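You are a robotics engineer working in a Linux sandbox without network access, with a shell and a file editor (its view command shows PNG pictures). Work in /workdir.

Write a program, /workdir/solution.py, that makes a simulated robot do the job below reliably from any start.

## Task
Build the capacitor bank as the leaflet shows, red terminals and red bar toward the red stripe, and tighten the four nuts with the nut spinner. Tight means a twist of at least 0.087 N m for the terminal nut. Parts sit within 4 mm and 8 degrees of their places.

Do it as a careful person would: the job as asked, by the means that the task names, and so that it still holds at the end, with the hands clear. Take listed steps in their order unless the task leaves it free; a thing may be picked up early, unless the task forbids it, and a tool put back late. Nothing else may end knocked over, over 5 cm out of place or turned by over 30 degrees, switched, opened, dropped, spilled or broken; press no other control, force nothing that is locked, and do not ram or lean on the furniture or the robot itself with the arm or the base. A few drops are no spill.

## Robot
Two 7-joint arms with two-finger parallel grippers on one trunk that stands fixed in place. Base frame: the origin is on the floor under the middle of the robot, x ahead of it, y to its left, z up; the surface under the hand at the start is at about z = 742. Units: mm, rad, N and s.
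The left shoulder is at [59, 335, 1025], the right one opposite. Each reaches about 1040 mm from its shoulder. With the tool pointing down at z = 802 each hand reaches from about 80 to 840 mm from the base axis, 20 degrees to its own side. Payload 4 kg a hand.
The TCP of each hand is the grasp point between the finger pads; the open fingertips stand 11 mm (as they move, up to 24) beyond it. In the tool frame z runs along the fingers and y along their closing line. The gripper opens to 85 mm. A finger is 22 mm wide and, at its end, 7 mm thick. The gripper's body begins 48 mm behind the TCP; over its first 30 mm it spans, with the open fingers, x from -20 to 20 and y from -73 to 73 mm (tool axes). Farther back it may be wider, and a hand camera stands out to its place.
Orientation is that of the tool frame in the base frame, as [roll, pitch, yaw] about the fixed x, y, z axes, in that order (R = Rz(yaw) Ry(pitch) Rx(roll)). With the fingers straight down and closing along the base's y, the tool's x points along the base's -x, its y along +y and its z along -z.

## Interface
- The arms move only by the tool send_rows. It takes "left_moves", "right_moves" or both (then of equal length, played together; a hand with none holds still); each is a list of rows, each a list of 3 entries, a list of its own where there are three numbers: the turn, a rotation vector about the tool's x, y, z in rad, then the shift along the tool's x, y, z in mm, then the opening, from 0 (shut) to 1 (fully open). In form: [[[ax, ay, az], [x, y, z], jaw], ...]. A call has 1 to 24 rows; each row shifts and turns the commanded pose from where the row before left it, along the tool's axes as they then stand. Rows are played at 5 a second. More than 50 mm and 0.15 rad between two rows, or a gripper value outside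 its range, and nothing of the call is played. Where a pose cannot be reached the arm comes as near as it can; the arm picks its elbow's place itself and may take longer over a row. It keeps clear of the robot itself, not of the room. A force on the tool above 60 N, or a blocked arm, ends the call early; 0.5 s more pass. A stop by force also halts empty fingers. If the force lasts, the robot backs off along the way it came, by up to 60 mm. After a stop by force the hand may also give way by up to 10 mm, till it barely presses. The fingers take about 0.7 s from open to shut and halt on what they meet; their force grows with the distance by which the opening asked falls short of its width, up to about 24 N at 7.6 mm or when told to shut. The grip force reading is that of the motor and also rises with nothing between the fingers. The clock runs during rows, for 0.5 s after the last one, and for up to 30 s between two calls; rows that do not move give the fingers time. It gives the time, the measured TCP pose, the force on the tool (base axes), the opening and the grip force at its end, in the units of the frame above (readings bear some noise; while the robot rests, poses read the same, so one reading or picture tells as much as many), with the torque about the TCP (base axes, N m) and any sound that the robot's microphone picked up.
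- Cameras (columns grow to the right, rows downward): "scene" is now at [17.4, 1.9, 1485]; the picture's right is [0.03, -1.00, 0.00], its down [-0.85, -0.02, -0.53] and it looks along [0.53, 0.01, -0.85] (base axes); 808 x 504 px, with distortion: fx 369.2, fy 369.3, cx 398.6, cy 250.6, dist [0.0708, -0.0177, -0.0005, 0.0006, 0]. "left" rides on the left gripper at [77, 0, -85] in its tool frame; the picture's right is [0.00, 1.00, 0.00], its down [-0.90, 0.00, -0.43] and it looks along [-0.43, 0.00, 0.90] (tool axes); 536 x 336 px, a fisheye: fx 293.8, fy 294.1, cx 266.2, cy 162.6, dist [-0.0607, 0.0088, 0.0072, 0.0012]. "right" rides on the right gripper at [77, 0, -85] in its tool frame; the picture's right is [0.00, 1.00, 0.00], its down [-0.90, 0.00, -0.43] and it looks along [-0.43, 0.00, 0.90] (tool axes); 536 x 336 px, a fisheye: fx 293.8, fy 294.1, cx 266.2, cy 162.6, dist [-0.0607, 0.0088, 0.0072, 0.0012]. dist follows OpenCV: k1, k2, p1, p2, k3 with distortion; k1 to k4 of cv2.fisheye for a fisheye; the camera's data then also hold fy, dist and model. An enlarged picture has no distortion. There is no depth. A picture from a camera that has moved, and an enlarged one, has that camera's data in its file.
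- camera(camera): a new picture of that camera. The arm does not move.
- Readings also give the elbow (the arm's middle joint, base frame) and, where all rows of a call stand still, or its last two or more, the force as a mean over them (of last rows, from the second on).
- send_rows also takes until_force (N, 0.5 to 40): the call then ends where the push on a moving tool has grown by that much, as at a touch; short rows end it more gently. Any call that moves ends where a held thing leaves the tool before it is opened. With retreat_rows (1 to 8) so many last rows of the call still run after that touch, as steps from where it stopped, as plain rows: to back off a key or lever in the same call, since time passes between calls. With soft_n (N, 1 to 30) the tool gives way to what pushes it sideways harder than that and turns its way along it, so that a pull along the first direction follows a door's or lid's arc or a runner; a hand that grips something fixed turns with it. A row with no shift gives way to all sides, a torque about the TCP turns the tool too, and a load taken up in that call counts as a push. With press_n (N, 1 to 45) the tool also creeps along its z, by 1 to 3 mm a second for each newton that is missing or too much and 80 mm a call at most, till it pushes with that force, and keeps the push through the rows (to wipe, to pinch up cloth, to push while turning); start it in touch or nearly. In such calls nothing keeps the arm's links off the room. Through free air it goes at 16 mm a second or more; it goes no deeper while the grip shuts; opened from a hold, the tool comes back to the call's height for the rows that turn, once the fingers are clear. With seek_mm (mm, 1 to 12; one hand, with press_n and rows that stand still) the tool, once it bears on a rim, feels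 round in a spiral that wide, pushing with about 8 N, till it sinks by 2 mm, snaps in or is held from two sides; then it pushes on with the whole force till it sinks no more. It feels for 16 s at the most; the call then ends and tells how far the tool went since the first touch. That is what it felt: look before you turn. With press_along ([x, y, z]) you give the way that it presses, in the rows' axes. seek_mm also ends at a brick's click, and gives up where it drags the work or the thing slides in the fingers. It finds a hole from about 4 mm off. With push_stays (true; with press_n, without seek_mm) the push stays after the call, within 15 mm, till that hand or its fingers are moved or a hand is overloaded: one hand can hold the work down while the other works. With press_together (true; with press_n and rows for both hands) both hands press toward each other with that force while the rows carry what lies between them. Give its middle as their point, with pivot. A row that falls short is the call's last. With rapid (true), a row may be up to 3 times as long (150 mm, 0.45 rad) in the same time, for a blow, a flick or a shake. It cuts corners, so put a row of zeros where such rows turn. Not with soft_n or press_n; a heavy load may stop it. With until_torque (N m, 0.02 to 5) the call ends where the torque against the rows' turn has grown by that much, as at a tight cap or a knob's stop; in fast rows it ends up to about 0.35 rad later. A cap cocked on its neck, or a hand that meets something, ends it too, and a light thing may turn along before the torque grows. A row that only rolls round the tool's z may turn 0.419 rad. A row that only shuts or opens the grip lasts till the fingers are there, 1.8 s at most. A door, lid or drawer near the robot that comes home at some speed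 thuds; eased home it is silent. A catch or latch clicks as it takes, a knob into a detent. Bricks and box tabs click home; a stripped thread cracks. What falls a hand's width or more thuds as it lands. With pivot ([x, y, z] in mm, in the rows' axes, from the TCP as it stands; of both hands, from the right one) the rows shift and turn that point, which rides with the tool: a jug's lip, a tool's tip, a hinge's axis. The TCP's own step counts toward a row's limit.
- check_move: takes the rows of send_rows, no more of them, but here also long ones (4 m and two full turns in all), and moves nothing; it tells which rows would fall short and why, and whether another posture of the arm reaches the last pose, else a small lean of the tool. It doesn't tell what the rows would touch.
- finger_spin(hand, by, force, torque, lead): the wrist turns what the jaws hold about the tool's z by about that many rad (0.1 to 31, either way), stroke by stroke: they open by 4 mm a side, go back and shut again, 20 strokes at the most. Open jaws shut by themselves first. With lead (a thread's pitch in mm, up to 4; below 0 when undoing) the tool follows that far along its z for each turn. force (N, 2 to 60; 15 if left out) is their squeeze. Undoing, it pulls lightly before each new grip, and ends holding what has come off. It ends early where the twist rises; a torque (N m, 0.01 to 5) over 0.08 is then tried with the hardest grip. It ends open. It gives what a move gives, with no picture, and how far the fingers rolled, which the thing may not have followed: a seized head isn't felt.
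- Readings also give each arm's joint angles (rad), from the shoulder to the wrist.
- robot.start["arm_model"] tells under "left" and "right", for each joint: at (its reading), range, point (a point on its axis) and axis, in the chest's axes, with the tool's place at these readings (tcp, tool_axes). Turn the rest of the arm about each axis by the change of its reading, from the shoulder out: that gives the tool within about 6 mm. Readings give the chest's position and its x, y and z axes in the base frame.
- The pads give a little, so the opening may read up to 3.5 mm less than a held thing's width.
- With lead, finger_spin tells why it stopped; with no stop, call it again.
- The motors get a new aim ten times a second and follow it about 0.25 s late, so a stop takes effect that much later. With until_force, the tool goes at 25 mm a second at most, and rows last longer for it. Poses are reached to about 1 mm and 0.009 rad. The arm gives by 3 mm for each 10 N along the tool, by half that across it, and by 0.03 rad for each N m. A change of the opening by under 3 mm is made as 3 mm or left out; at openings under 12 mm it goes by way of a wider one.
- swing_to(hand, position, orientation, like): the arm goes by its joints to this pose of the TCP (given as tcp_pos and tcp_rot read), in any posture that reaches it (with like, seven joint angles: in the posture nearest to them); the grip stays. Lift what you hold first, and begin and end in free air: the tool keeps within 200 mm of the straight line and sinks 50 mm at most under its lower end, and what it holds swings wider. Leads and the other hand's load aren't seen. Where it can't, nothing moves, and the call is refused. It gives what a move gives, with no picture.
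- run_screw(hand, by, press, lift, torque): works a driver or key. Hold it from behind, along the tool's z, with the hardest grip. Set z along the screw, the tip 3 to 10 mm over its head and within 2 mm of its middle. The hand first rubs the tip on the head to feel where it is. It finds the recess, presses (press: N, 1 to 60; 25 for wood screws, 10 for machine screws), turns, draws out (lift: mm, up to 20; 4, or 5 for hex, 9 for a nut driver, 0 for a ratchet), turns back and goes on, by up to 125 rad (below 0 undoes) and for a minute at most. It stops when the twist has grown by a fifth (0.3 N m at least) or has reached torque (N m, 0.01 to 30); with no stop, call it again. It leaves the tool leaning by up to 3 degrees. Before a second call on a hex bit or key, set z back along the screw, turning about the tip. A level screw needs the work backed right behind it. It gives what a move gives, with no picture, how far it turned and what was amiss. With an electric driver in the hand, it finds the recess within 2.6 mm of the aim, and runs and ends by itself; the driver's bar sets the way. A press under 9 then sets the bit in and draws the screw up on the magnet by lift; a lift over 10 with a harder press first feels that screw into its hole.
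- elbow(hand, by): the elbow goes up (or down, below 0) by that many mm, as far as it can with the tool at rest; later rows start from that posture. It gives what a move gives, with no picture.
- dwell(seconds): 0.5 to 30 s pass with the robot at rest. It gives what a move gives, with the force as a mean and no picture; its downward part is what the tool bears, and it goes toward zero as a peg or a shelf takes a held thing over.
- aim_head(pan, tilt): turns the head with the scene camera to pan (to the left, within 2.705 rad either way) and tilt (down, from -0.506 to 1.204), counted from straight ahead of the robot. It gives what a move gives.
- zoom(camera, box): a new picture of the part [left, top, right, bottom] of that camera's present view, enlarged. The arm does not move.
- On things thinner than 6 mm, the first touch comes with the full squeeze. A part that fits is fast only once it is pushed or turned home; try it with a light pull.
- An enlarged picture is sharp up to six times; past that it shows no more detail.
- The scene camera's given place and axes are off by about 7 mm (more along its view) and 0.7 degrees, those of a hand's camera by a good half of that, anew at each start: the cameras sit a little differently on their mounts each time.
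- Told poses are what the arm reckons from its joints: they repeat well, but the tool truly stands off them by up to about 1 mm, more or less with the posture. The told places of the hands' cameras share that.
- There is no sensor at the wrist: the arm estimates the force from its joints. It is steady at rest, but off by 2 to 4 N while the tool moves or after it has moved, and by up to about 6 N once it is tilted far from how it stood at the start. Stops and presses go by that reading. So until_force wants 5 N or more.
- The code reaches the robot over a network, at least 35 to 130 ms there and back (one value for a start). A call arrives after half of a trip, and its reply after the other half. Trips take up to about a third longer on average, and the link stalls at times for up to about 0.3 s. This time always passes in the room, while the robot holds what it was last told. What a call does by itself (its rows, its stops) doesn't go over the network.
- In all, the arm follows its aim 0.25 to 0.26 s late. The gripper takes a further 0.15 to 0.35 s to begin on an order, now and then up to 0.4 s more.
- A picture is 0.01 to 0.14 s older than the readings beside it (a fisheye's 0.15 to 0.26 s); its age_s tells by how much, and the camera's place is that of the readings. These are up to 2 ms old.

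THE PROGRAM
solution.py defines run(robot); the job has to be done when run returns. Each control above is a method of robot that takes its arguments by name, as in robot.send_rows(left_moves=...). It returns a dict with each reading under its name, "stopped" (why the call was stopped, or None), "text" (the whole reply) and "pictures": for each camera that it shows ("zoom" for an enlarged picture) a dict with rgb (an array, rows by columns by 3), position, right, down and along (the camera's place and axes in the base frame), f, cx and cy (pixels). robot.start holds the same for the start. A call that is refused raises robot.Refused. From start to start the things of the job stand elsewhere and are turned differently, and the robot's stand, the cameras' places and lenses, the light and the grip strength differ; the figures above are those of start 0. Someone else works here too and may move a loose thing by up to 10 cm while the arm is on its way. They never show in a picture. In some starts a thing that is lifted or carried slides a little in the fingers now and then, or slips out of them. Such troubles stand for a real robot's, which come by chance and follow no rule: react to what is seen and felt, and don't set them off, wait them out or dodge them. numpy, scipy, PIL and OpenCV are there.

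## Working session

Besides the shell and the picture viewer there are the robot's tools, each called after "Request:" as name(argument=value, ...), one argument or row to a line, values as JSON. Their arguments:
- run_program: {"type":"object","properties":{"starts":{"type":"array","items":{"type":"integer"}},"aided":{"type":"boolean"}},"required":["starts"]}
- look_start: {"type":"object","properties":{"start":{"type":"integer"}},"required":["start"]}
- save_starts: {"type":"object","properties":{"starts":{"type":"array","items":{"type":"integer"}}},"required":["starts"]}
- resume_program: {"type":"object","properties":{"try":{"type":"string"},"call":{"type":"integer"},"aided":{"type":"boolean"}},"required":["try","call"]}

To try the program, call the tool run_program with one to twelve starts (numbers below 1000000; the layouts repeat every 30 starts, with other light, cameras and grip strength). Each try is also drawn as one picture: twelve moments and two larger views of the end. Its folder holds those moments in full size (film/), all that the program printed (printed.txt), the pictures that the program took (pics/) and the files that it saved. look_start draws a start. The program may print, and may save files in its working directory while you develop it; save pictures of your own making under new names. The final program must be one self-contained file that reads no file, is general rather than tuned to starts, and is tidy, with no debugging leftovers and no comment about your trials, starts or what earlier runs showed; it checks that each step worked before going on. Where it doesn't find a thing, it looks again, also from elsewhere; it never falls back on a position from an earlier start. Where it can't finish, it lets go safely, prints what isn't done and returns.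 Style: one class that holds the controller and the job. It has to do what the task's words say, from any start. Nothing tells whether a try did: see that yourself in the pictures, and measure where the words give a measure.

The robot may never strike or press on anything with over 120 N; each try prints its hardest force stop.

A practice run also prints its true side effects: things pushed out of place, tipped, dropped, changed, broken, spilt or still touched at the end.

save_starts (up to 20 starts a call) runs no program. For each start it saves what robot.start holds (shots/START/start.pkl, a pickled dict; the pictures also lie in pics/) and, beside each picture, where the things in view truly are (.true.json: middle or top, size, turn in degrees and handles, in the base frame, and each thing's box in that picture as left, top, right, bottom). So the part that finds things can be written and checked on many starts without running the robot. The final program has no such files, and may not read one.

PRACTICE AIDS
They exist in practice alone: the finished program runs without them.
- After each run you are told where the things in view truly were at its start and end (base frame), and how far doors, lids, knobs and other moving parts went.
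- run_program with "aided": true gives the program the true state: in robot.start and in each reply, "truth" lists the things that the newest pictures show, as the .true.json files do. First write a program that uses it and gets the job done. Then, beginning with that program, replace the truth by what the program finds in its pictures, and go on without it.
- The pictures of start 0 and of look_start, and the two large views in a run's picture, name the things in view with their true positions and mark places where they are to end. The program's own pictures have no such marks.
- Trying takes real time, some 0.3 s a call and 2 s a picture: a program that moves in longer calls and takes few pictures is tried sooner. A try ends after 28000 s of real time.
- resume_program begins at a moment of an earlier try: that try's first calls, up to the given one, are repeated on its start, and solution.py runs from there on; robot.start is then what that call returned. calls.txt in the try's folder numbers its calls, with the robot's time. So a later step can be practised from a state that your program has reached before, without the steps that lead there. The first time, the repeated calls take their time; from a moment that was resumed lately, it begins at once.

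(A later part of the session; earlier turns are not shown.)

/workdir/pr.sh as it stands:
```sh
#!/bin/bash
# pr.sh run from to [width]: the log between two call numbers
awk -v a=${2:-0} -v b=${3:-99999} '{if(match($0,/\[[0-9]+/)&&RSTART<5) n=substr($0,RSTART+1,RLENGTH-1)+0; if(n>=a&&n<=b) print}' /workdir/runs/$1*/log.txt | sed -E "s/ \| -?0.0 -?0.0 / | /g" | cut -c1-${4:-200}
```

Request:
run_program(
  starts=[15,16,17,18,19,20,21,22,23,24,25,26],
)

```text
start 15: the program ran to its end; ended at 1921 s after 1157 calls; force stops 0; side effects: none; picture: runs/028_start15/film.png
truly, at the start (base frame, mm): capacitor clamp plate middle [343.0, -96.0, 756.0], turned -83.0 degrees; brown stud capacitor middle [375.0, 29.0, 790.0], turned -9.0 degrees; brown stud capacitor middle [519.0, 134.0, 790.0], turned -59.0 degrees; cream insulating barrier middle [513.0, -79.0, 753.0], turned -115.0 degrees; red bus bar middle [537.0, 25.0, 755.0], turned 22.0 degrees; blue bus bar middle [406.0, -216.0, 755.0], turned 18.0 degrees; terminal nut middle [612.0, 91.0, 760.0], turned -90.0 degrees; terminal nut middle [612.0, 49.0, 760.0], turned -90.0 degrees; terminal nut middle [612.0, 7.0, 760.0], turned -90.0 degrees; terminal nut middle [611.0, -35.0, 760.0], turned -90.0 degrees; nut spinner middle [422.0, -313.0, 757.0], turned 10.0 degrees; wooden peg holder middle [612.0, 28.0, 752.0], turned -90.0 degrees; yellow test lead middle [445.0, -473.0, 744.0]; tested charger middle [682.0, -500.0, 786.0], turned -90.0 degrees; green test lead middle [335.0, -473.0, 744.0]; capacitor bank leaflet middle [792.0, 52.0, 874.0], turned -103.0 degrees
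truly, at the end (base frame, mm): capacitor clamp plate middle [345.0, -98.0, 756.0], turned -84.0 degrees; brown stud capacitor middle [342.0, -68.0, 795.0], turned -80.0 degrees; brown stud capacitor middle [349.0, -129.0, 795.0], turned -84.0 degrees; cream insulating barrier middle [346.0, -98.0, 838.0], turned -84.0 degrees; red bus bar middle [334.0, -99.0, 846.0], turned -84.0 degrees; blue bus bar middle [357.0, -96.0, 846.0], turned 96.0 degrees; terminal nut middle [331.0, -70.0, 837.0], turned -100.0 degrees; terminal nut middle [360.0, -128.0, 837.0], turned -92.0 degrees; terminal nut middle [338.0, -130.0, 837.0], turned -102.0 degrees; terminal nut middle [353.0, -66.0, 837.0], turned -51.0 degrees; green test lead middle [335.0, -473.0, 744.0]; yellow test lead middle [445.0, -473.0, 744.0]
[654] Tightened nut 1 with 0.22 N m.
[810] Tightened nut 2 with 0.22 N m.
[944] Tightened nut 3 with 0.29 N m.
[1090] Tightened nut 4 with 0.23 N m.
[1157] The bank is built and its four nuts are tight.

start 16: the program ran to its end; ended at 1940 s after 1171 calls; force stops 0; side effects: none; picture: runs/028_start16/film.png
truly, at the start (base frame, mm): capacitor clamp plate middle [367.0, 118.0, 756.0], turned 129.0 degrees; brown stud capacitor middle [300.0, 283.0, 790.0], turned 153.0 degrees; brown stud capacitor middle [340.0, -19.0, 790.0], turned -167.0 degrees; cream insulating barrier middle [491.0, -36.0, 753.0], turned 139.0 degrees; red bus bar middle [396.0, -131.0, 755.0], turned -77.0 degrees; blue bus bar middle [303.0, -129.0, 755.0], turned -22.0 degrees; terminal nut middle [500.0, 179.0, 760.0], turned -87.0 degrees; terminal nut middle [503.0, 137.0, 760.0], turned -87.0 degrees; terminal nut middle [505.0, 95.0, 760.0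], turned -87.0 degrees; terminal nut middle [507.0, 53.0, 760.0], turned -87.0 degrees; wooden peg holder middle [504.0, 116.0, 752.0], turned -87.0 degrees; nut spinner middle [350.0, -224.0, 757.0], turned -8.0 degrees; capacitor bank leaflet middle [718.0, -2.0, 874.0], turned -76.0 degrees; tested charger middle [632.0, -400.0, 786.0], turned -90.0 degrees; yellow test lead middle [395.0, -373.0, 744.0]; green test lead middle [285.0, -373.0, 744.0]
truly, at the end (base frame, mm): capacitor clamp plate middle [370.0, 117.0, 756.0], turned 128.0 degrees; brown stud capacitor middle [351.0, 141.0, 795.0], turned 130.0 degrees; brown stud capacitor middle [389.0, 93.0, 795.0], turned 129.0 degrees; cream insulating barrier middle [370.0, 116.0, 838.0], turned 128.0 degrees; red bus bar middle [378.0, 124.0, 846.0], turned 129.0 degrees; blue bus bar middle [361.0, 109.0, 846.0], turned -52.0 degrees; terminal nut middle [342.0, 134.0, 837.0], turned -102.0 degrees; terminal nut middle [359.0, 148.0, 837.0], turned -88.0 degrees; terminal nut middle [380.0, 86.0, 837.0], turned -115.0 degrees; yellow banana plug middle [372.0, -522.0, 748.0], turned -91.0 degrees; yellow banana plug middle [417.0, -522.0, 748.0], turned -90.0 degrees; green banana plug middle [307.0, -522.0, 748.0], turned -90.0 degrees; yellow test lead middle [395.0, -373.0, 744.0]; green banana plug middle [262.0, -522.0, 748.0], turned -91.0 degrees
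[633] Tightened nut 1 with 0.24 N m.
[774] Tightened nut 2 with 0.24 N m.
[940] Tightened nut 3 with 0.25 N m.
[1106] Tightened nut 4 with 0.24 N m.
[1171] The bank is built and its four nuts are tight.

start 17: the program ran to its end; ended at 2120 s after 1204 calls; force stops 0; side effects: none; picture: runs/028_start17/film.png
truly, at the start (base frame, mm): capacitor clamp plate middle [534.0, -89.0, 756.0], turned 161.0 degrees; brown stud capacitor middle [404.0, 229.0, 790.0], turned -98.0 degrees; brown stud capacitor middle [265.0, 258.0, 790.0], turned -98.0 degrees; cream insulating barrier middle [352.0, -74.0, 753.0], turned -111.0 degrees; red bus bar middle [357.0, 38.0, 755.0], turned -89.0 degrees; blue bus bar middle [406.0, 133.0, 755.0], turned 59.0 degrees; terminal nut middle [518.0, 159.0, 760.0], turned -102.0 degrees; terminal nut middle [509.0, 118.0, 760.0], turned -102.0 degrees; terminal nut middle [501.0, 77.0, 760.0], turned -102.0 degrees; terminal nut middle [492.0, 35.0, 760.0], turned -102.0 degrees; nut spinner middle [365.0, -224.0, 757.0], turned -1.0 degrees; capacitor bank leaflet middle [759.0, -40.0, 874.0], turned -89.0 degrees; tested charger middle [632.0, -400.0, 786.0], turned -90.0 degrees; yellow test lead middle [395.0, -373.0, 744.0]; wooden peg holder middle [505.0, 97.0, 752.0], turned -102.0 degrees; green test lead middle [285.0, -373.0, 744.0]
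truly, at the end (base frame, mm): capacitor clamp plate middle [537.0, -87.0, 756.0], turned 160.0 degrees; brown stud capacitor middle [508.0, -77.0, 795.0], turned 164.0 degrees; brown stud capacitor middle [567.0, -97.0, 795.0], turned 160.0 degrees; cream insulating barrier middle [537.0, -87.0, 838.0], turned -19.0 degrees; red bus bar middle [540.0, -76.0, 846.0], turned 161.0 degrees; blue bus bar middle [533.0, -98.0, 846.0], turned -19.0 degrees; terminal nut middle [505.0, -88.0, 837.0], turned -98.0 degrees; terminal nut middle [511.0, -67.0, 837.0], turned -90.0 degrees; terminal nut middle [563.0, -107.0, 837.0], turned -65.0 degrees; yellow banana plug middle [372.0, -522.0, 748.0], turned -90.0 degrees; yellow banana plug middle [418.0, -522.0, 748.0], turned -90.0 degrees; green banana plug middle [308.0, -522.0, 748.0], turned -90.0 degrees; yellow test lead middle [395.0, -373.0, 744.0]; green banana plug middle [262.0, -522.0, 748.0], turned -90.0 degrees
[672] Tightened nut 1 with 0.27 N m.
[830] Tightened nut 2 with 0.23 N m.
[848] Trouble: the right hand did not arrive (out of reach)
[1004] Tightened nut 3 with 0.22 N m.
[1137] Tightened nut 4 with 0.23 N m.
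[1204] The bank is built and its four nuts are tight.

start 18: the program ran to its end; ended at 1957 s after 1167 calls; force stops 0; side effects: none; picture: runs/028_start18/film.png
truly, at the start (base frame, mm): capacitor clamp plate middle [420.0, 205.0, 756.0], turned -107.0 degrees; brown stud capacitor middle [370.0, 76.0, 790.0], turned 8.0 degrees; brown stud capacitor middle [583.0, 211.0, 790.0], turned 55.0 degrees; cream insulating barrier middle [641.0, -117.0, 753.0], turned -105.0 degrees; red bus bar middle [608.0, 74.0, 755.0], turned 91.0 degrees; blue bus bar middle [475.0, -120.0, 755.0], turned 109.0 degrees; nut spinner middle [470.0, -216.0, 757.0], turned 8.0 degrees; wooden peg holder middle [671.0, 116.0, 752.0], turned -95.0 degrees
truly, at the end (base frame, mm): capacitor clamp plate middle [422.0, 205.0, 756.0], turned -108.0 degrees; brown stud capacitor middle [432.0, 234.0, 795.0], turned -105.0 degrees; brown stud capacitor middle [413.0, 175.0, 795.0], turned -108.0 degrees; cream insulating barrier middle [422.0, 205.0, 838.0], turned -107.0 degrees; red bus bar middle [411.0, 209.0, 846.0], turned -108.0 degrees; blue bus bar middle [433.0, 201.0, 846.0], turned 73.0 degrees; terminal nut middle [421.0, 237.0, 837.0], turned -60.0 degrees; terminal nut middle [424.0, 172.0, 837.0], turned -72.0 degrees; terminal nut middle [403.0, 179.0, 837.0], turned -78.0 degrees; terminal nut middle [442.0, 231.0, 837.0], turned -63.0 degrees; green banana plug middle [362.0, -522.0, 748.0], turned -91.0 degrees; green banana plug middle [407.0, -522.0, 748.0], turned -90.0 degrees; yellow banana plug middle [472.0, -522.0, 748.0], turned -91.0 degrees; green test lead middle [385.0, -373.0, 744.0]
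[658] Tightened nut 1 with 0.23 N m.
[787] Tightened nut 2 with 0.28 N m.
[950] Tightened nut 3 with 0.22 N m.
[1101] Tightened nut 4 with 0.22 N m.
[1167] The bank is built and its four nuts are tight.

start 19: the program ran to its end; ended at 1871 s after 1131 calls; force stops 0; side effects: none; picture: runs/028_start19/film.png
truly, at the start (base frame, mm): capacitor clamp plate middle [408.0, -20.0, 756.0], turned 91.0 degrees; brown stud capacitor middle [548.0, 75.0, 790.0], turned 62.0 degrees; brown stud capacitor middle [385.0, 136.0, 790.0], turned 68.0 degrees; cream insulating barrier middle [309.0, -206.0, 753.0], turned -95.0 degrees; red bus bar middle [293.0, 11.0, 755.0], turned 130.0 degrees; blue bus bar middle [567.0, -281.0, 755.0], turned -87.0 degrees; terminal nut middle [507.0, -74.0, 760.0], turned -85.0 degrees; terminal nut middle [511.0, -116.0, 760.0], turned -85.0 degrees; terminal nut middle [515.0, -158.0, 760.0], turned -85.0 degrees; terminal nut middle [519.0, -200.0, 760.0], turned -85.0 degrees; nut spinner middle [361.0, -304.0, 757.0], turned 4.0 degrees; wooden peg holder middle [513.0, -137.0, 752.0], turned -85.0 degrees; capacitor bank leaflet middle [766.0, -124.0, 874.0], turned -92.0 degrees; yellow test lead middle [395.0, -523.0, 744.0]; tested charger middle [632.0, -550.0, 786.0], turned -90.0 degrees; green test lead middle [285.0, -523.0, 744.0]
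truly, at the end (base frame, mm): capacitor clamp plate middle [410.0, -22.0, 756.0], turned 91.0 degrees; brown stud capacitor middle [410.0, 9.0, 795.0], turned 93.0 degrees; brown stud capacitor middle [411.0, -52.0, 795.0], turned 90.0 degrees; cream insulating barrier middle [410.0, -20.0, 838.0], turned -89.0 degrees; red bus bar middle [422.0, -21.0, 846.0], turned 91.0 degrees; blue bus bar middle [399.0, -22.0, 846.0], turned -90.0 degrees; terminal nut middle [422.0, -52.0, 837.0], turned -75.0 degrees; terminal nut middle [399.0, 9.0, 837.0], turned -43.0 degrees; terminal nut middle [421.0, 10.0, 837.0], turned -53.0 degrees; terminal nut middle [400.0, -52.0, 837.0], turned -73.0 degrees; yellow test lead middle [395.0, -523.0, 744.0]; green test lead middle [285.0, -523.0, 744.0]
[662] Tightened nut 1 with 0.26 N m.
[791] Tightened nut 2 with 0.22 N m.
[920] Tightened nut 3 with 0.24 N m.
[1060] Tightened nut 4 with 0.30 N m.
[1093] Trouble: the spinner has slipped out of the right hand
[1131] The bank is built and its four nuts are tight.

start 20: the program ran to its end; ended at 1911 s after 1139 calls; force stops 0; side effects: none; picture: runs/028_start20/film.png
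truly, at the start (base frame, mm): capacitor clamp plate middle [412.0, 171.0, 756.0], turned 75.0 degrees; brown stud capacitor middle [298.0, 289.0, 790.0], turned -8.0 degrees; brown stud capacitor middle [541.0, 320.0, 790.0], turned 38.0 degrees; cream insulating barrier middle [585.0, -12.0, 753.0], turned 106.0 degrees; red bus bar middle [480.0, -5.0, 755.0], turned 46.0 degrees; blue bus bar middle [348.0, -55.0, 755.0], turned -76.0 degrees; terminal nut middle [569.0, 176.0, 760.0], turned -79.0 degrees; terminal nut middle [577.0, 135.0, 760.0], turned -79.0 degrees; terminal nut middle [586.0, 94.0, 760.0], turned -79.0 degrees; nut spinner middle [455.0, -153.0, 757.0], turned 12.0 degrees; wooden peg holder middle [573.0, 156.0, 752.0], turned -79.0 degrees; capacitor bank leaflet middle [754.0, 164.0, 874.0], turned -92.0 degrees; yellow test lead middle [395.0, -323.0, 744.0]; green test lead middle [285.0, -323.0, 744.0]
truly, at the end (base frame, mm): capacitor clamp plate middle [415.0, 169.0, 756.0], turned 75.0 degrees; brown stud capacitor middle [407.0, 140.0, 795.0], turned 75.0 degrees; brown stud capacitor middle [423.0, 200.0, 795.0], turned 78.0 degrees; cream insulating barrier middle [415.0, 170.0, 838.0], turned 76.0 degrees; red bus bar middle [425.0, 167.0, 846.0], turned 76.0 degrees; blue bus bar middle [404.0, 173.0, 846.0], turned -106.0 degrees; terminal nut middle [418.0, 137.0, 837.0], turned -47.0 degrees; terminal nut middle [412.0, 202.0, 837.0], turned -67.0 degrees; terminal nut middle [433.0, 198.0, 837.0], turned -78.0 degrees; terminal nut middle [396.0, 143.0, 837.0], turned -53.0 degrees; yellow banana plug middle [372.0, -472.0, 748.0], turned -91.0 degrees; yellow banana plug middle [417.0, -472.0, 748.0], turned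 -90.0 degrees; green banana plug middle [307.0, -472.0, 748.0], turned -90.0 degrees; green banana plug middle [262.0, -472.0, 748.0], turned -91.0 degrees
[115] Trouble: the capacitor 2 is not where it was
[686] Tightened nut 1 with 0.23 N m.
[815] Tightened nut 2 with 0.27 N m.
[949] Tightened nut 3 with 0.22 N m.
[1073] Tightened nut 4 with 0.23 N m.
[1139] The bank is built and its four nuts are tight.

start 21: the program ran to its end; ended at 821 s after 449 calls; force stops 0; side effects: none; picture: runs/028_start21/film.png
truly, at the start (base frame, mm): capacitor clamp plate middle [492.0, 11.0, 756.0], turned -89.0 degrees; brown stud capacitor middle [482.0, 266.0, 790.0], turned 113.0 degrees; brown stud capacitor middle [579.0, 198.0, 790.0], turned 88.0 degrees; cream insulating barrier middle [497.0, -154.0, 753.0], turned 21.0 degrees; red bus bar middle [391.0, -133.0, 755.0], turned -62.0 degrees; blue bus bar middle [389.0, 37.0, 755.0], turned -4.0 degrees; nut spinner middle [466.0, -251.0, 757.0], turned -6.0 degrees; wooden peg holder middle [655.0, 61.0, 752.0], turned -97.0 degrees
truly, at the end (base frame, mm): capacitor clamp plate middle [492.0, 11.0, 756.0], turned -89.0 degrees; brown stud capacitor middle [491.0, 42.0, 795.0], turned -88.0 degrees; brown stud capacitor middle [492.0, -20.0, 795.0], turned -95.0 degrees; cream insulating barrier middle [491.0, 11.0, 838.0], turned 92.0 degrees; red bus bar middle [480.0, 12.0, 846.0], turned -88.0 degrees; blue bus bar middle [502.0, 11.0, 846.0], turned 91.0 degrees; terminal nut middle [662.0, 123.0, 760.0], turned -97.0 degrees; terminal nut middle [657.0, 82.0, 760.0], turned -97.0 degrees; terminal nut middle [652.0, 40.0, 760.0], turned -97.0 degrees; green test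 lead middle [385.0, -423.0, 744.0]; green banana plug middle [362.0, -572.0, 748.0], turned -91.0 degrees; green banana plug middle [407.0, -572.0, 748.0], turned -90.0 degrees
[264] Trouble: the nut 1 has slipped out of the left hand
[299] Trouble: the fingers did not get hold of the nut 1
[327] Trouble: neither hand can get at the nut 1
[351] Trouble: neither hand can get at the nut 1
[375] Trouble: neither hand can get at the nut 1
[399] Trouble: neither hand can get at the nut 1
[423] Trouble: neither hand can get at the nut 1
[447] Trouble: neither hand can get at the nut 1
[449] Not done: starting nut 1; starting nut 2; starting nut 3; starting nut 4; straightening the capacitor 1; straightening the capacitor 2; tightening nut

start 22: the program ran to its end; ended at 2206 s after 1234 calls; force stops 0; side effects: none; picture: runs/028_start22/film.png
truly, at the start (base frame, mm): capacitor clamp plate middle [465.0, -84.0, 756.0], turned 1.0 degrees; brown stud capacitor middle [308.0, 117.0, 790.0], turned 53.0 degrees; brown stud capacitor middle [313.0, -43.0, 790.0], turned -144.0 degrees; cream insulating barrier middle [591.0, -167.0, 753.0], turned -103.0 degrees; red bus bar middle [448.0, 33.0, 755.0], turned -28.0 degrees; blue bus bar middle [432.0, -182.0, 755.0], turned 18.0 degrees; terminal nut middle [610.0, 49.0, 760.0], turned -86.0 degrees; terminal nut middle [613.0, 7.0, 760.0], turned -86.0 degrees; terminal nut middle [617.0, -34.0, 760.0], turned -86.0 degrees; terminal nut middle [620.0, -76.0, 760.0], turned -86.0 degrees; nut spinner middle [541.0, -285.0, 757.0], turned 7.0 degrees; tested charger middle [682.0, -500.0, 786.0], turned -90.0 degrees; yellow test lead middle [445.0, -473.0, 744.0]; green test lead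 middle [335.0, -473.0, 744.0]; wooden peg holder middle [615.0, -13.0, 752.0], turned -86.0 degrees; yellow banana plug middle [467.0, -622.0, 748.0], turned -90.0 degrees
truly, at the end (base frame, mm): capacitor clamp plate middle [467.0, -87.0, 756.0], turned -1.0 degrees; brown stud capacitor middle [499.0, -87.0, 795.0], turned 1.0 degrees; brown stud capacitor middle [437.0, -87.0, 795.0], turned 2.0 degrees; cream insulating barrier middle [467.0, -87.0, 838.0], turned 1.0 degrees; red bus bar middle [467.0, -98.0, 846.0], turned 1.0 degrees; blue bus bar middle [466.0, -76.0, 846.0], turned -179.0 degrees; terminal nut middle [499.0, -76.0, 837.0], turned -110.0 degrees; terminal nut middle [499.0, -98.0, 837.0], turned -68.0 degrees; green test lead middle [335.0, -473.0, 744.0]; yellow test lead middle [445.0, -473.0, 744.0]
[683] Tightened nut 1 with 0.24 N m.
[860] Tightened nut 2 with 0.24 N m.
[1011] Tightened nut 3 with 0.23 N m.
[1170] Tightened nut 4 with 0.23 N m.
[1234] The bank is built and its four nuts are tight.

start 23: the program ran to its end; ended at 2143 s after 1279 calls; force stops 0; side effects: none; picture: runs/028_start23/film.png
truly, at the start (base frame, mm): capacitor clamp plate middle [383.0, -132.0, 756.0], turned -128.0 degrees; brown stud capacitor middle [466.0, 261.0, 790.0], turned 70.0 degrees; brown stud capacitor middle [653.0, 46.0, 790.0], turned 165.0 degrees; cream insulating barrier middle [604.0, -97.0, 753.0], turned 172.0 degrees; red bus bar middle [516.0, -139.0, 755.0], turned 89.0 degrees; blue bus bar middle [426.0, 20.0, 755.0], turned 122.0 degrees; terminal nut middle [534.0, 164.0, 760.0], turned -104.0 degrees; terminal nut middle [524.0, 123.0, 760.0], turned -104.0 degrees; terminal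 nut middle [514.0, 83.0, 760.0], turned -104.0 degrees; terminal nut middle [503.0, 42.0, 760.0], turned -104.0 degrees; nut spinner middle [455.0, -306.0, 757.0], turned -1.0 degrees; wooden peg holder middle [519.0, 103.0, 752.0], turned -104.0 degrees; yellow test lead middle [445.0, -473.0, 744.0]; tested charger middle [682.0, -500.0, 786.0], turned -90.0 degrees; green test lead middle [335.0, -473.0, 744.0]; capacitor bank leaflet middle [820.0, 8.0, 874.0], turned -94.0 degrees
truly, at the end (base frame, mm): capacitor clamp plate middle [385.0, -135.0, 756.0], turned -129.0 degrees; brown stud capacitor middle [366.0, -159.0, 795.0], turned -131.0 degrees; brown stud capacitor middle [405.0, -111.0, 795.0], turned -127.0 degrees; cream insulating barrier middle [386.0, -135.0, 838.0], turned -129.0 degrees; red bus bar middle [377.0, -128.0, 846.0], turned -130.0 degrees; blue bus bar middle [395.0, -141.0, 846.0], turned 50.0 degrees; terminal nut middle [374.0, -166.0, 837.0], turned -87.0 degrees; terminal nut middle [357.0, -152.0, 837.0], turned -73.0 degrees; terminal nut middle [413.0, -118.0, 837.0], turned -101.0 degrees; green test lead middle [335.0, -473.0, 744.0]; yellow test lead middle [445.0, -473.0, 744.0]
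[119] Trouble: the capacitor 2 has slipped out of the left hand
[698] Tightened nut 1 with 0.26 N m.
[871] Tightened nut 2 with 0.23 N m.
[1043] Tightened nut 3 with 0.23 N m.
[1213] Tightened nut 4 with 0.28 N m.
[1279] The bank is built and its four nuts are tight.

start 24: the program ran to its end; ended at 2025 s after 1164 calls; force stops 0; side effects: none; picture: runs/028_start24/film.png
truly, at the start (base frame, mm): capacitor clamp plate middle [430.0, -36.0, 756.0], turned -76.0 degrees; brown stud capacitor middle [310.0, -85.0, 790.0], turned 159.0 degrees; brown stud capacitor middle [278.0, 118.0, 790.0], turned 88.0 degrees; cream insulating barrier middle [303.0, 14.0, 753.0], turned -148.0 degrees; red bus bar middle [529.0, -146.0, 755.0], turned 116.0 degrees; blue bus bar middle [606.0, -112.0, 755.0], turned 100.0 degrees; terminal nut middle [556.0, 121.0, 760.0], turned -98.0 degrees; terminal nut middle [551.0, 80.0, 760.0], turned -98.0 degrees; terminal nut middle [545.0, 38.0, 760.0], turned -98.0 degrees; terminal nut middle [539.0, -3.0, 760.0], turned -98.0 degrees; nut spinner middle [468.0, -280.0, 757.0], turned 16.0 degrees; wooden peg holder middle [548.0, 59.0, 752.0], turned -98.0 degrees; capacitor bank leaflet middle [753.0, -93.0, 874.0], turned -85.0 degrees; yellow test lead middle [395.0, -473.0, 744.0]; tested charger middle [632.0, -500.0, 786.0], turned -90.0 degrees; green test lead middle [285.0, -473.0, 744.0]
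truly, at the end (base frame, mm): capacitor clamp plate middle [432.0, -38.0, 756.0], turned -78.0 degrees; brown stud capacitor middle [426.0, -7.0, 795.0], turned -76.0 degrees; brown stud capacitor middle [439.0, -68.0, 795.0], turned -78.0 degrees; cream insulating barrier middle [433.0, -37.0, 838.0], turned -79.0 degrees; red bus bar middle [421.0, -41.0, 846.0], turned -79.0 degrees; blue bus bar middle [444.0, -35.0, 846.0], turned 101.0 degrees; terminal nut middle [437.0, -5.0, 837.0], turned -92.0 degrees; terminal nut middle [428.0, -70.0, 837.0], turned -79.0 degrees; terminal nut middle [449.0, -65.0, 837.0], turned -94.0 degrees; terminal nut middle [416.0, -10.0, 837.0], turned -99.0 degrees; yellow test lead middle [395.0, -473.0, 744.0]; green test lead middle [285.0, -473.0, 744.0]
[656] Tightened nut 1 with 0.24 N m.
[817] Tightened nut 2 with 0.22 N m.
[937] Tightened nut 3 with 0.23 N m.
[1076] Tightened nut 4 with 0.26 N m.
[1164] The bank is built and its four nuts are tight.

start 25: the program ran to its end; ended at 2184 s after 1354 calls; force stops 0; side effects: none; picture: runs/028_start25/film.png
truly, at the start (base frame, mm): capacitor clamp plate middle [420.0, -4.0, 756.0], turned -97.0 degrees; brown stud capacitor middle [303.0, 213.0, 790.0], turned -52.0 degrees; brown stud capacitor middle [448.0, 175.0, 790.0], turned 10.0 degrees; cream insulating barrier middle [392.0, -139.0, 753.0], turned 8.0 degrees; red bus bar middle [255.0, -133.0, 755.0], turned 90.0 degrees; blue bus bar middle [305.0, -21.0, 755.0], turned -2.0 degrees; terminal nut middle [541.0, 69.0, 760.0], turned -83.0 degrees; terminal nut middle [547.0, 27.0, 760.0], turned -83.0 degrees; terminal nut middle [552.0, -14.0, 760.0], turned -83.0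 degrees; terminal nut middle [557.0, -56.0, 760.0], turned -83.0 degrees; nut spinner middle [362.0, -297.0, 757.0], turned -3.0 degrees; wooden peg holder middle [549.0, 6.0, 752.0], turned -83.0 degrees; capacitor bank leaflet middle [748.0, -26.0, 874.0], turned -99.0 degrees; tested charger middle [632.0, -500.0, 786.0], turned -90.0 degrees; yellow test lead middle [395.0, -473.0, 744.0]; green test lead middle [285.0, -473.0, 744.0]
truly, at the end (base frame, mm): capacitor clamp plate middle [421.0, -6.0, 756.0], turned -99.0 degrees; brown stud capacitor middle [427.0, 24.0, 795.0], turned -96.0 degrees; brown stud capacitor middle [416.0, -37.0, 795.0], turned -99.0 degrees; cream insulating barrier middle [421.0, -6.0, 838.0], turned 81.0 degrees; red bus bar middle [410.0, -4.0, 846.0], turned -100.0 degrees; blue bus bar middle [432.0, -6.0, 846.0], turned 81.0 degrees; terminal nut middle [406.0, -35.0, 837.0], turned -54.0 degrees; terminal nut middle [427.0, -38.0, 837.0], turned -32.0 degrees; terminal nut middle [416.0, 26.0, 837.0], turned -72.0 degrees; yellow test lead middle [395.0, -473.0, 744.0]; green test lead middle [285.0, -473.0, 744.0]
[188] Trouble: the red bar has slipped out of the left hand
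[694] Tightened nut 1 with 0.24 N m.
[859] Tightened nut 2 with 0.24 N m.
[1051] Tightened nut 3 with 0.26 N m.
[1267] Tightened nut 4 with 0.23 N m.
[1354] The bank is built and its four nuts are tight.

start 26: the program ran to its end; ended at 2052 s after 1226 calls; force stops 0; side effects: none; picture: runs/028_start26/film.png
truly, at the start (base frame, mm): capacitor clamp plate middle [368.0, -51.0, 756.0], turned -53.0 degrees; brown stud capacitor middle [347.0, 90.0, 790.0], turned 77.0 degrees; brown stud capacitor middle [568.0, 62.0, 790.0], turned -175.0 degrees; cream insulating barrier middle [276.0, -243.0, 753.0], turned 114.0 degrees; red bus bar middle [472.0, 75.0, 755.0], turned -155.0 degrees; blue bus bar middle [254.0, -23.0, 755.0], turned 77.0 degrees; terminal nut middle [531.0, -3.0, 760.0], turned -99.0 degrees; terminal nut middle [524.0, -44.0, 760.0], turned -99.0 degrees; terminal nut middle [518.0, -86.0, 760.0], turned -99.0 degrees; terminal nut middle [511.0, -127.0, 760.0], turned -99.0 degrees; nut spinner middle [446.0, -238.0, 757.0], turned 19.0 degrees; wooden peg holder middle [521.0, -65.0, 752.0], turned -99.0 degrees; capacitor bank leaflet middle [761.0, -157.0, 874.0], turned -90.0 degrees; yellow test lead middle [395.0, -523.0, 744.0]; tested charger middle [632.0, -550.0, 786.0], turned -90.0 degrees
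truly, at the end (base frame, mm): capacitor clamp plate middle [370.0, -54.0, 756.0], turned -53.0 degrees; brown stud capacitor middle [351.0, -29.0, 795.0], turned -51.0 degrees; brown stud capacitor middle [389.0, -78.0, 795.0], turned -51.0 degrees; cream insulating barrier middle [370.0, -53.0, 838.0], turned 127.0 degrees; red bus bar middle [361.0, -60.0, 846.0], turned -53.0 degrees; blue bus bar middle [378.0, -45.0, 846.0], turned 127.0 degrees; terminal nut middle [397.0, -71.0, 837.0], turned -21.0 degrees; terminal nut middle [380.0, -85.0, 837.0], turned -100.0 degrees; yellow test lead middle [395.0, -523.0, 744.0]; green test lead middle [285.0, -523.0, 744.0]
[311] Trouble: the nut 2 has slipped out of the left hand
[724] Tightened nut 1 with 0.24 N m.
[880] Tightened nut 2 with 0.22 N m.
[1030] Tightened nut 3 with 0.25 N m.
[1159] Tightened nut 4 with 0.24 N m.
[1226] The bank is built and its four nuts are tight.
```

```bash
cd /workdir && cat runs/028_start21/printed.txt | tail -20; grep -n ">>>\|MARK" runs/028_start21/log.txt | tail -40; ./pr.sh 028_start21 245 332 220
```

```text
[264] Trouble: the nut 1 has slipped out of the left hand
[299] Trouble: the fingers did not get hold of the nut 1
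[327] Trouble: neither hand can get at the nut 1
[351] Trouble: neither hand can get at the nut 1
[375] Trouble: neither hand can get at the nut 1
[399] Trouble: neither hand can get at the nut 1
[423] Trouble: neither hand can get at the nut 1
[447] Trouble: neither hand can get at the nut 1
[449] Not done: starting nut 1; starting nut 2; starting nut 3; starting nut 4; straightening the capacitor 1; straightening the capacitor 2; tightening nut
15:=== MARK prepare () True call 65 t 148.2 r 231
35:=== MARK install ('capacitor 1',) True call 97 t 196.2 r 325
55:=== MARK install ('capacitor 2',) True call 131 t 252.4 r 446
76:=== MARK install ('barrier',) True call 169 t 299.1 r 564
96:=== MARK install ('red bar',) True call 205 t 342.6 r 674
116:=== MARK install ('blue bar',) True call 241 t 388.7 r 788
130:>>> Trouble: the nut 1 has slipped out of the left hand
147:>>> Trouble: the fingers did not get hold of the nut 1
164:>>> Trouble: neither hand can get at the nut 1
180:>>> Trouble: neither hand can get at the nut 1
196:>>> Trouble: neither hand can get at the nut 1
212:>>> Trouble: neither hand can get at the nut 1
228:>>> Trouble: neither hand can get at the nut 1
244:>>> Trouble: neither hand can get at the nut 1
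245:=== MARK start_nut ('nut 1',) False call 448 t 819.4 r 1492
247:=== MARK finish () True call 449 t 820.5 r 1493
248:>>> Not done: starting nut 1; starting nut 2; starting nut 3; starting nut 4; straightening the capacitor 1; straightening the capacitor 2; tightening nut 1; tightening nut 2; tightening nut 3; tightening nut 4; laying the spinner back; straightening the capacitor 1; straightening the capacitor 2
   [245] candidates holder at [654.  58.]: 1.02(653,63,741|-96) 0.86(649,27,741|-96) 0.78(657,99,741|-96) 
   [245] fit holder q=1.00 (654.7 60.8 742.0 | 83.3) d=(2.9 -0.4 0.0 | -0.7) 
[245 t393 r796] sight left holder [654.  58. 742.] -> True
   [247] fit nut q=1.00 (647.3 -1.6 758.0 | 83.4) d=(0.1 0.0 0.0 | 0.1) 
[247 t394 r800] plan nut 1 -> [0.60, <left (0.0 1.7 25.1 | 180.0 0.0 -90.0) -> (478.8 42.1 867.5 | 180.0 0.0 1.3)>]
   [252] fit nut q=1.00 (648.0 -1.6 758.0 | 83.4) d=(0.1 -0.6 0.0 | 0.1) 
[256 t406 r820] approach left (646.3 -1.4 783.1 | 180.0 0.0 -6.6) -> 0.11 F [-0.8, 0.8, 0.9] w 18.0
[258 t409 r826] grip left 0 -> 10.00 F [0.8, 0.5, 0.0] w 10.0
   [261] fit nut q=1.00 (648.8 -1.6 780.5 | -0.1 0.2 83.9) d=(-0.0 -1.1 0.5 | 0.3 -0.1 0.5) 
[261 t411 r833] check_hold left -> (2.8 0.0 24.6 | -179.7 0.1 -90.5)
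[261 t411 r833] pick nut 1 <left (0.0 1.7 25.1 | 180.0 0.0 -90.0) -> (478.8 42.1 867.5 | 180.0 0.0 1.3)> -> None
   [263] swing_to {} => ['stopped (left hand): the held thing left the tool'] start_nut/aim/sees/travel/swing
[264 t418 r849] grip left 20.00 -> 20.00 F [1.8, 0.3, -2.0] w 20.0
>>> Trouble: the nut 1 has slipped out of the left hand
[267 t426 r861] clear_hands -> None
   [271] candidates plate at [492.  11.]: 0.81(495,10,741|-88) 0.67(491,-25,741|-96) 
   [271] fit plate q=0.94 (492.4 11.2 741.4 | -88.9) d=(0.1 0.1 0.0 | -0.2) 
[271 t432 r874] sight left plate [492.26  11.24 741.41] -> True
   [277] candidates spinner at [ 440. -248.]: 0.99(445,-249,755|-4) 0.73(357,-237,755|172) 
   [277] fit spinner q=0.97 (446.0 -248.3 755.3 | -0.0 2.2 -5.8) d=(6.0 0.5 0.2 | -0.1 0.0 2.2) 
[277 t443 r894] sight right spinner [ 440.  -248.   755.3] -> True
   [283] candidates nut at [483. -30.]: 
   [283] candidates fallen nut at [483. -30.]: 
[283 t455 r913] sight left nut 1 [483.38 -29.66 741.41] -> False
   [287] fit nut q=0.59 (491.8 8.0 834.4 | -0.7 -0.1 -117.2) d=(-1.7 6.4 0.0 | -0.7 -0.1 -28.3) 
[291 t474 r946] survey nut 1 holder -> None plate(492,11|-88) holder(654,60|83) stud(480,42|-88) nut 1(485,6|-88) leaflet(740,90|-80) spinner(440,-248|-8) 
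        truth 
[291 t474 r948] plan nut 1 -> [-0.23, <left (0.0 0.0 26.3 | 180.0 0.0 0.0) -> (485.5 6.2 860.7 | 180.0 0.0 -88.9)>]
[297 t493 r977] approach left (485.5 6.2 860.7 | 180.0 0.0 -88.9) -> -0.10 F [-1.7, 1.0, -1.3] w 20.0
[299 t500 r991] grip left 0 -> 18.80 F [-2.9, 0.8, 0.4] w 18.8
>>> Trouble: the fingers did not get hold of the nut 1
[300 t501 r996] grip left 28.80 -> 29.20 F [-2.0, 0.8, -1.2] w 29.2
[303 t514 r1012] clear_hands -> None
   [307] candidates plate at [492.  11.]: 0.78(495,12,741|-88) 0.67(497,-33,741|-88) 0.60(493,54,741|-84) 
   [307] fit plate q=1.00 (492.2 11.1 741.4 | -88.6) d=(0.0 -0.2 0.0 | 0.2) 
[307 t521 r1023] sight left plate [492.39  11.18 741.41] -> True
   [313] candidates spinner at [ 440. -248.]: 0.99(445,-249,755|-4) 0.74(357,-237,755|172) 
   [313] fit spinner q=0.96 (446.1 -248.5 755.3 | 0.0 2.2 -5.8) d=(6.1 0.3 0.2 | -0.1 0.0 2.2) 
[313 t532 r1040] sight right spinner [ 440.  -248.   755.3] -> True
   [319] candidates nut at [485.   6.]: 
   [319] candidates fallen nut at [485.   6.]: 
[319 t543 r1056] sight left nut 1 [485.47   6.18 834.41] -> False
   [323] fit nut q=0.31 (483.5 7.6 834.4 | 0.1 -0.1 -75.1) d=(-2.6 1.2 -0.0 | 0.1 -0.1 13.6) 
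[327 t562 r1081] survey nut 1 holder -> None plate(492,11|-88) holder(654,60|83) stud(480,42|-88) nut 1(482,5|-88) leaflet(740,90|-80) spinner(440,-248|-8) 
        truth 
[327 t562 r1083] plan nut 1 -> [-inf, None]
[327 t562 r1084] plan nut 1 -> [-inf, None]
>>> Trouble: neither hand can get at the nut 1
[327 t562 r1084] clear_hands -> None
   [331] candidates plate at [492.  11.]: 0.79(497,12,741|-88) 0.65(489,-29,741|-96) 0.60(493,54,741|-84) 
   [331] fit plate q=1.00 (492.5 11.3 741.4 | -88.6) d=(-0.1 0.2 0.0 | -0.0) 
[331 t570 r1096] sight left plate [492.24  11.13 741.41] -> True
```

View /workdir/runs/028_start21/film.png

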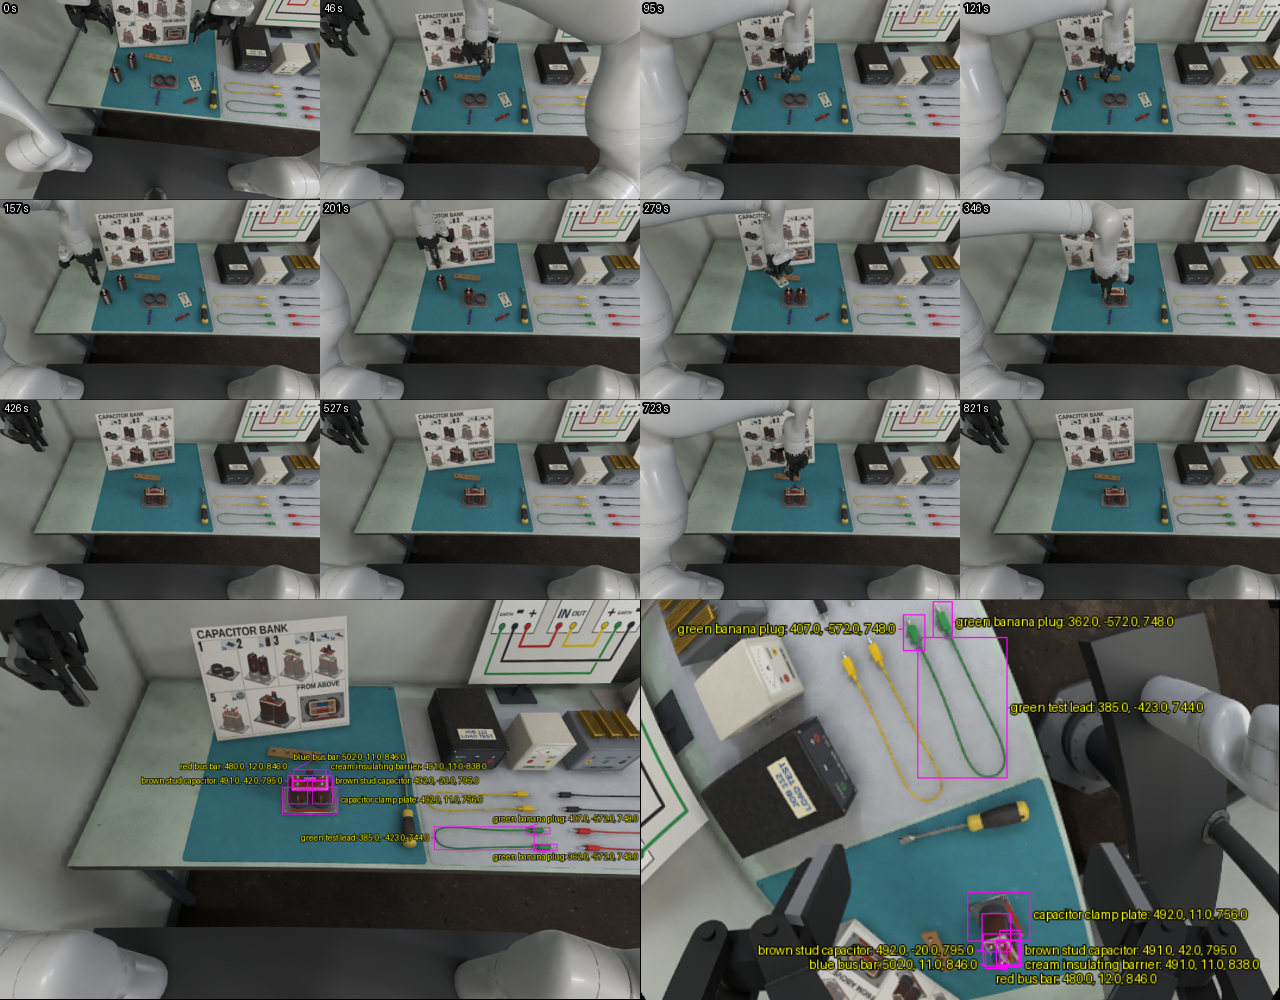

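View /workdir/runs/028_start19/film.png

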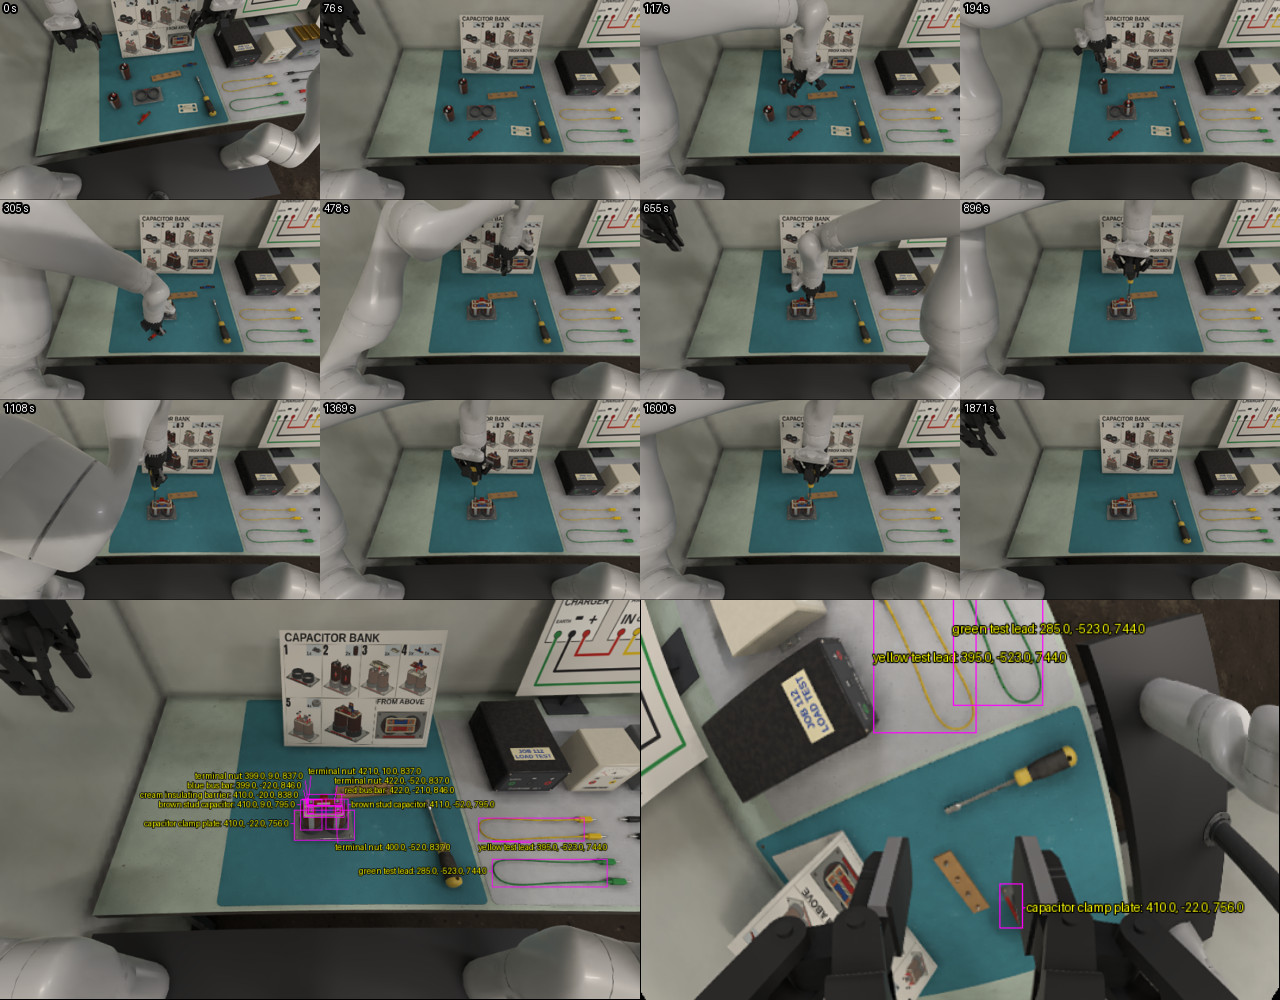

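```bash
cd /workdir && ls runs/028_start21/pics | awk -F_ '$1>=260 && $1<=327' | grep png | tr '\n' ' '; sed -n 260,292p runs/028_start21/calls.txt | cut -c1-220; cat dev/v1.py | head -60
```

```text
264_zoom.png 274_zoom.png 279_zoom.png 281_zoom.png 286_zoom.png 296_zoom.png 307_zoom.png 313_zoom.png 320_zoom.png 324_zoom.png 260 411.1 s dwell
261 411.2 s zoom
262 414.1 s send_rows
263 416.4 s swing_to
264 417.9 s send_rows
265 419.3 s send_rows
266 422.5 s send_rows
267 425.8 s swing_to
268 429.7 s send_rows
269 431.1 s swing_to
270 432.2 s dwell
271 432.2 s zoom
272 436.7 s send_rows
273 438.2 s swing_to
274 441.1 s send_rows
275 442.3 s swing_to
276 443.4 s dwell
277 443.4 s zoom
278 447.4 s send_rows
279 448.9 s swing_to
280 453.2 s send_rows
281 454.4 s swing_to
282 455.4 s dwell
283 455.5 s zoom
284 458.0 s send_rows
285 463.2 s swing_to
286 464.3 s dwell
287 464.4 s zoom
288 467.7 s send_rows
289 473.1 s swing_to
290 474.1 s aim_head
291 474.2 s zoom
292 479.7 s send_rows
import sys,pickle,glob;sys.path[:0]=['/workdir/src']
from main import *
def fat(v):
    v=dict(v);v['rgb']=v['rgb'].astype(np.float32);v['maps']=colour_maps(v['rgb']);v['smooth']=cv2.GaussianBlur(v['rgb'],(0,0),.8);return v
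def show(v): return np.clip(v['rgb'][...,::-1]*100,0,255).astype(np.uint8)
def crop(v,P,r=22,S=330):
    u=project(v,np.array(P,float));k=v['f']/norm(v['camera'][:3,3]-P);s=S/2/(r*k)
    return cv2.warpAffine(show(v),np.array([[s,0,S/2-s*u[0]],[0,s,S/2-s*u[1]]]),(S,S),flags=cv2.INTER_CUBIC)
if __name__=='__main__':
    rows=[]
    for run,P in(('026_start187',(684,73,747)),('026_start193',(664,197,747)),('026_start194',(334,102,749)),('026_start210',(471,29,837))):
        c=[]
        for f in sorted(glob.glob(f'/workdir/runs/{run}/c*.pkl')):
            d=pickle.load(open(f,'rb'));v=d[0];u=project(v,np.array(P,float))
            if 'nut' in d[2] and (u>30).all() and (u<np.array(v['rgb'].shape[1::-1])-30).all() and any(norm(np.array(t.get('centre',(0,0,0)))-P)<3 for t in d[-1]): c.append((f,v))
        print(run,[f[-8:-4] for f,_ in c])
        ims=[crop(fat(v),P) for _,v in c[:5]]
        rows.append(np.hstack(ims+[np.zeros((330,330,3),np.uint8)]*(5-len(ims))))
    cv2.imwrite('/tmp/r.png',np.vstack(rows))
```

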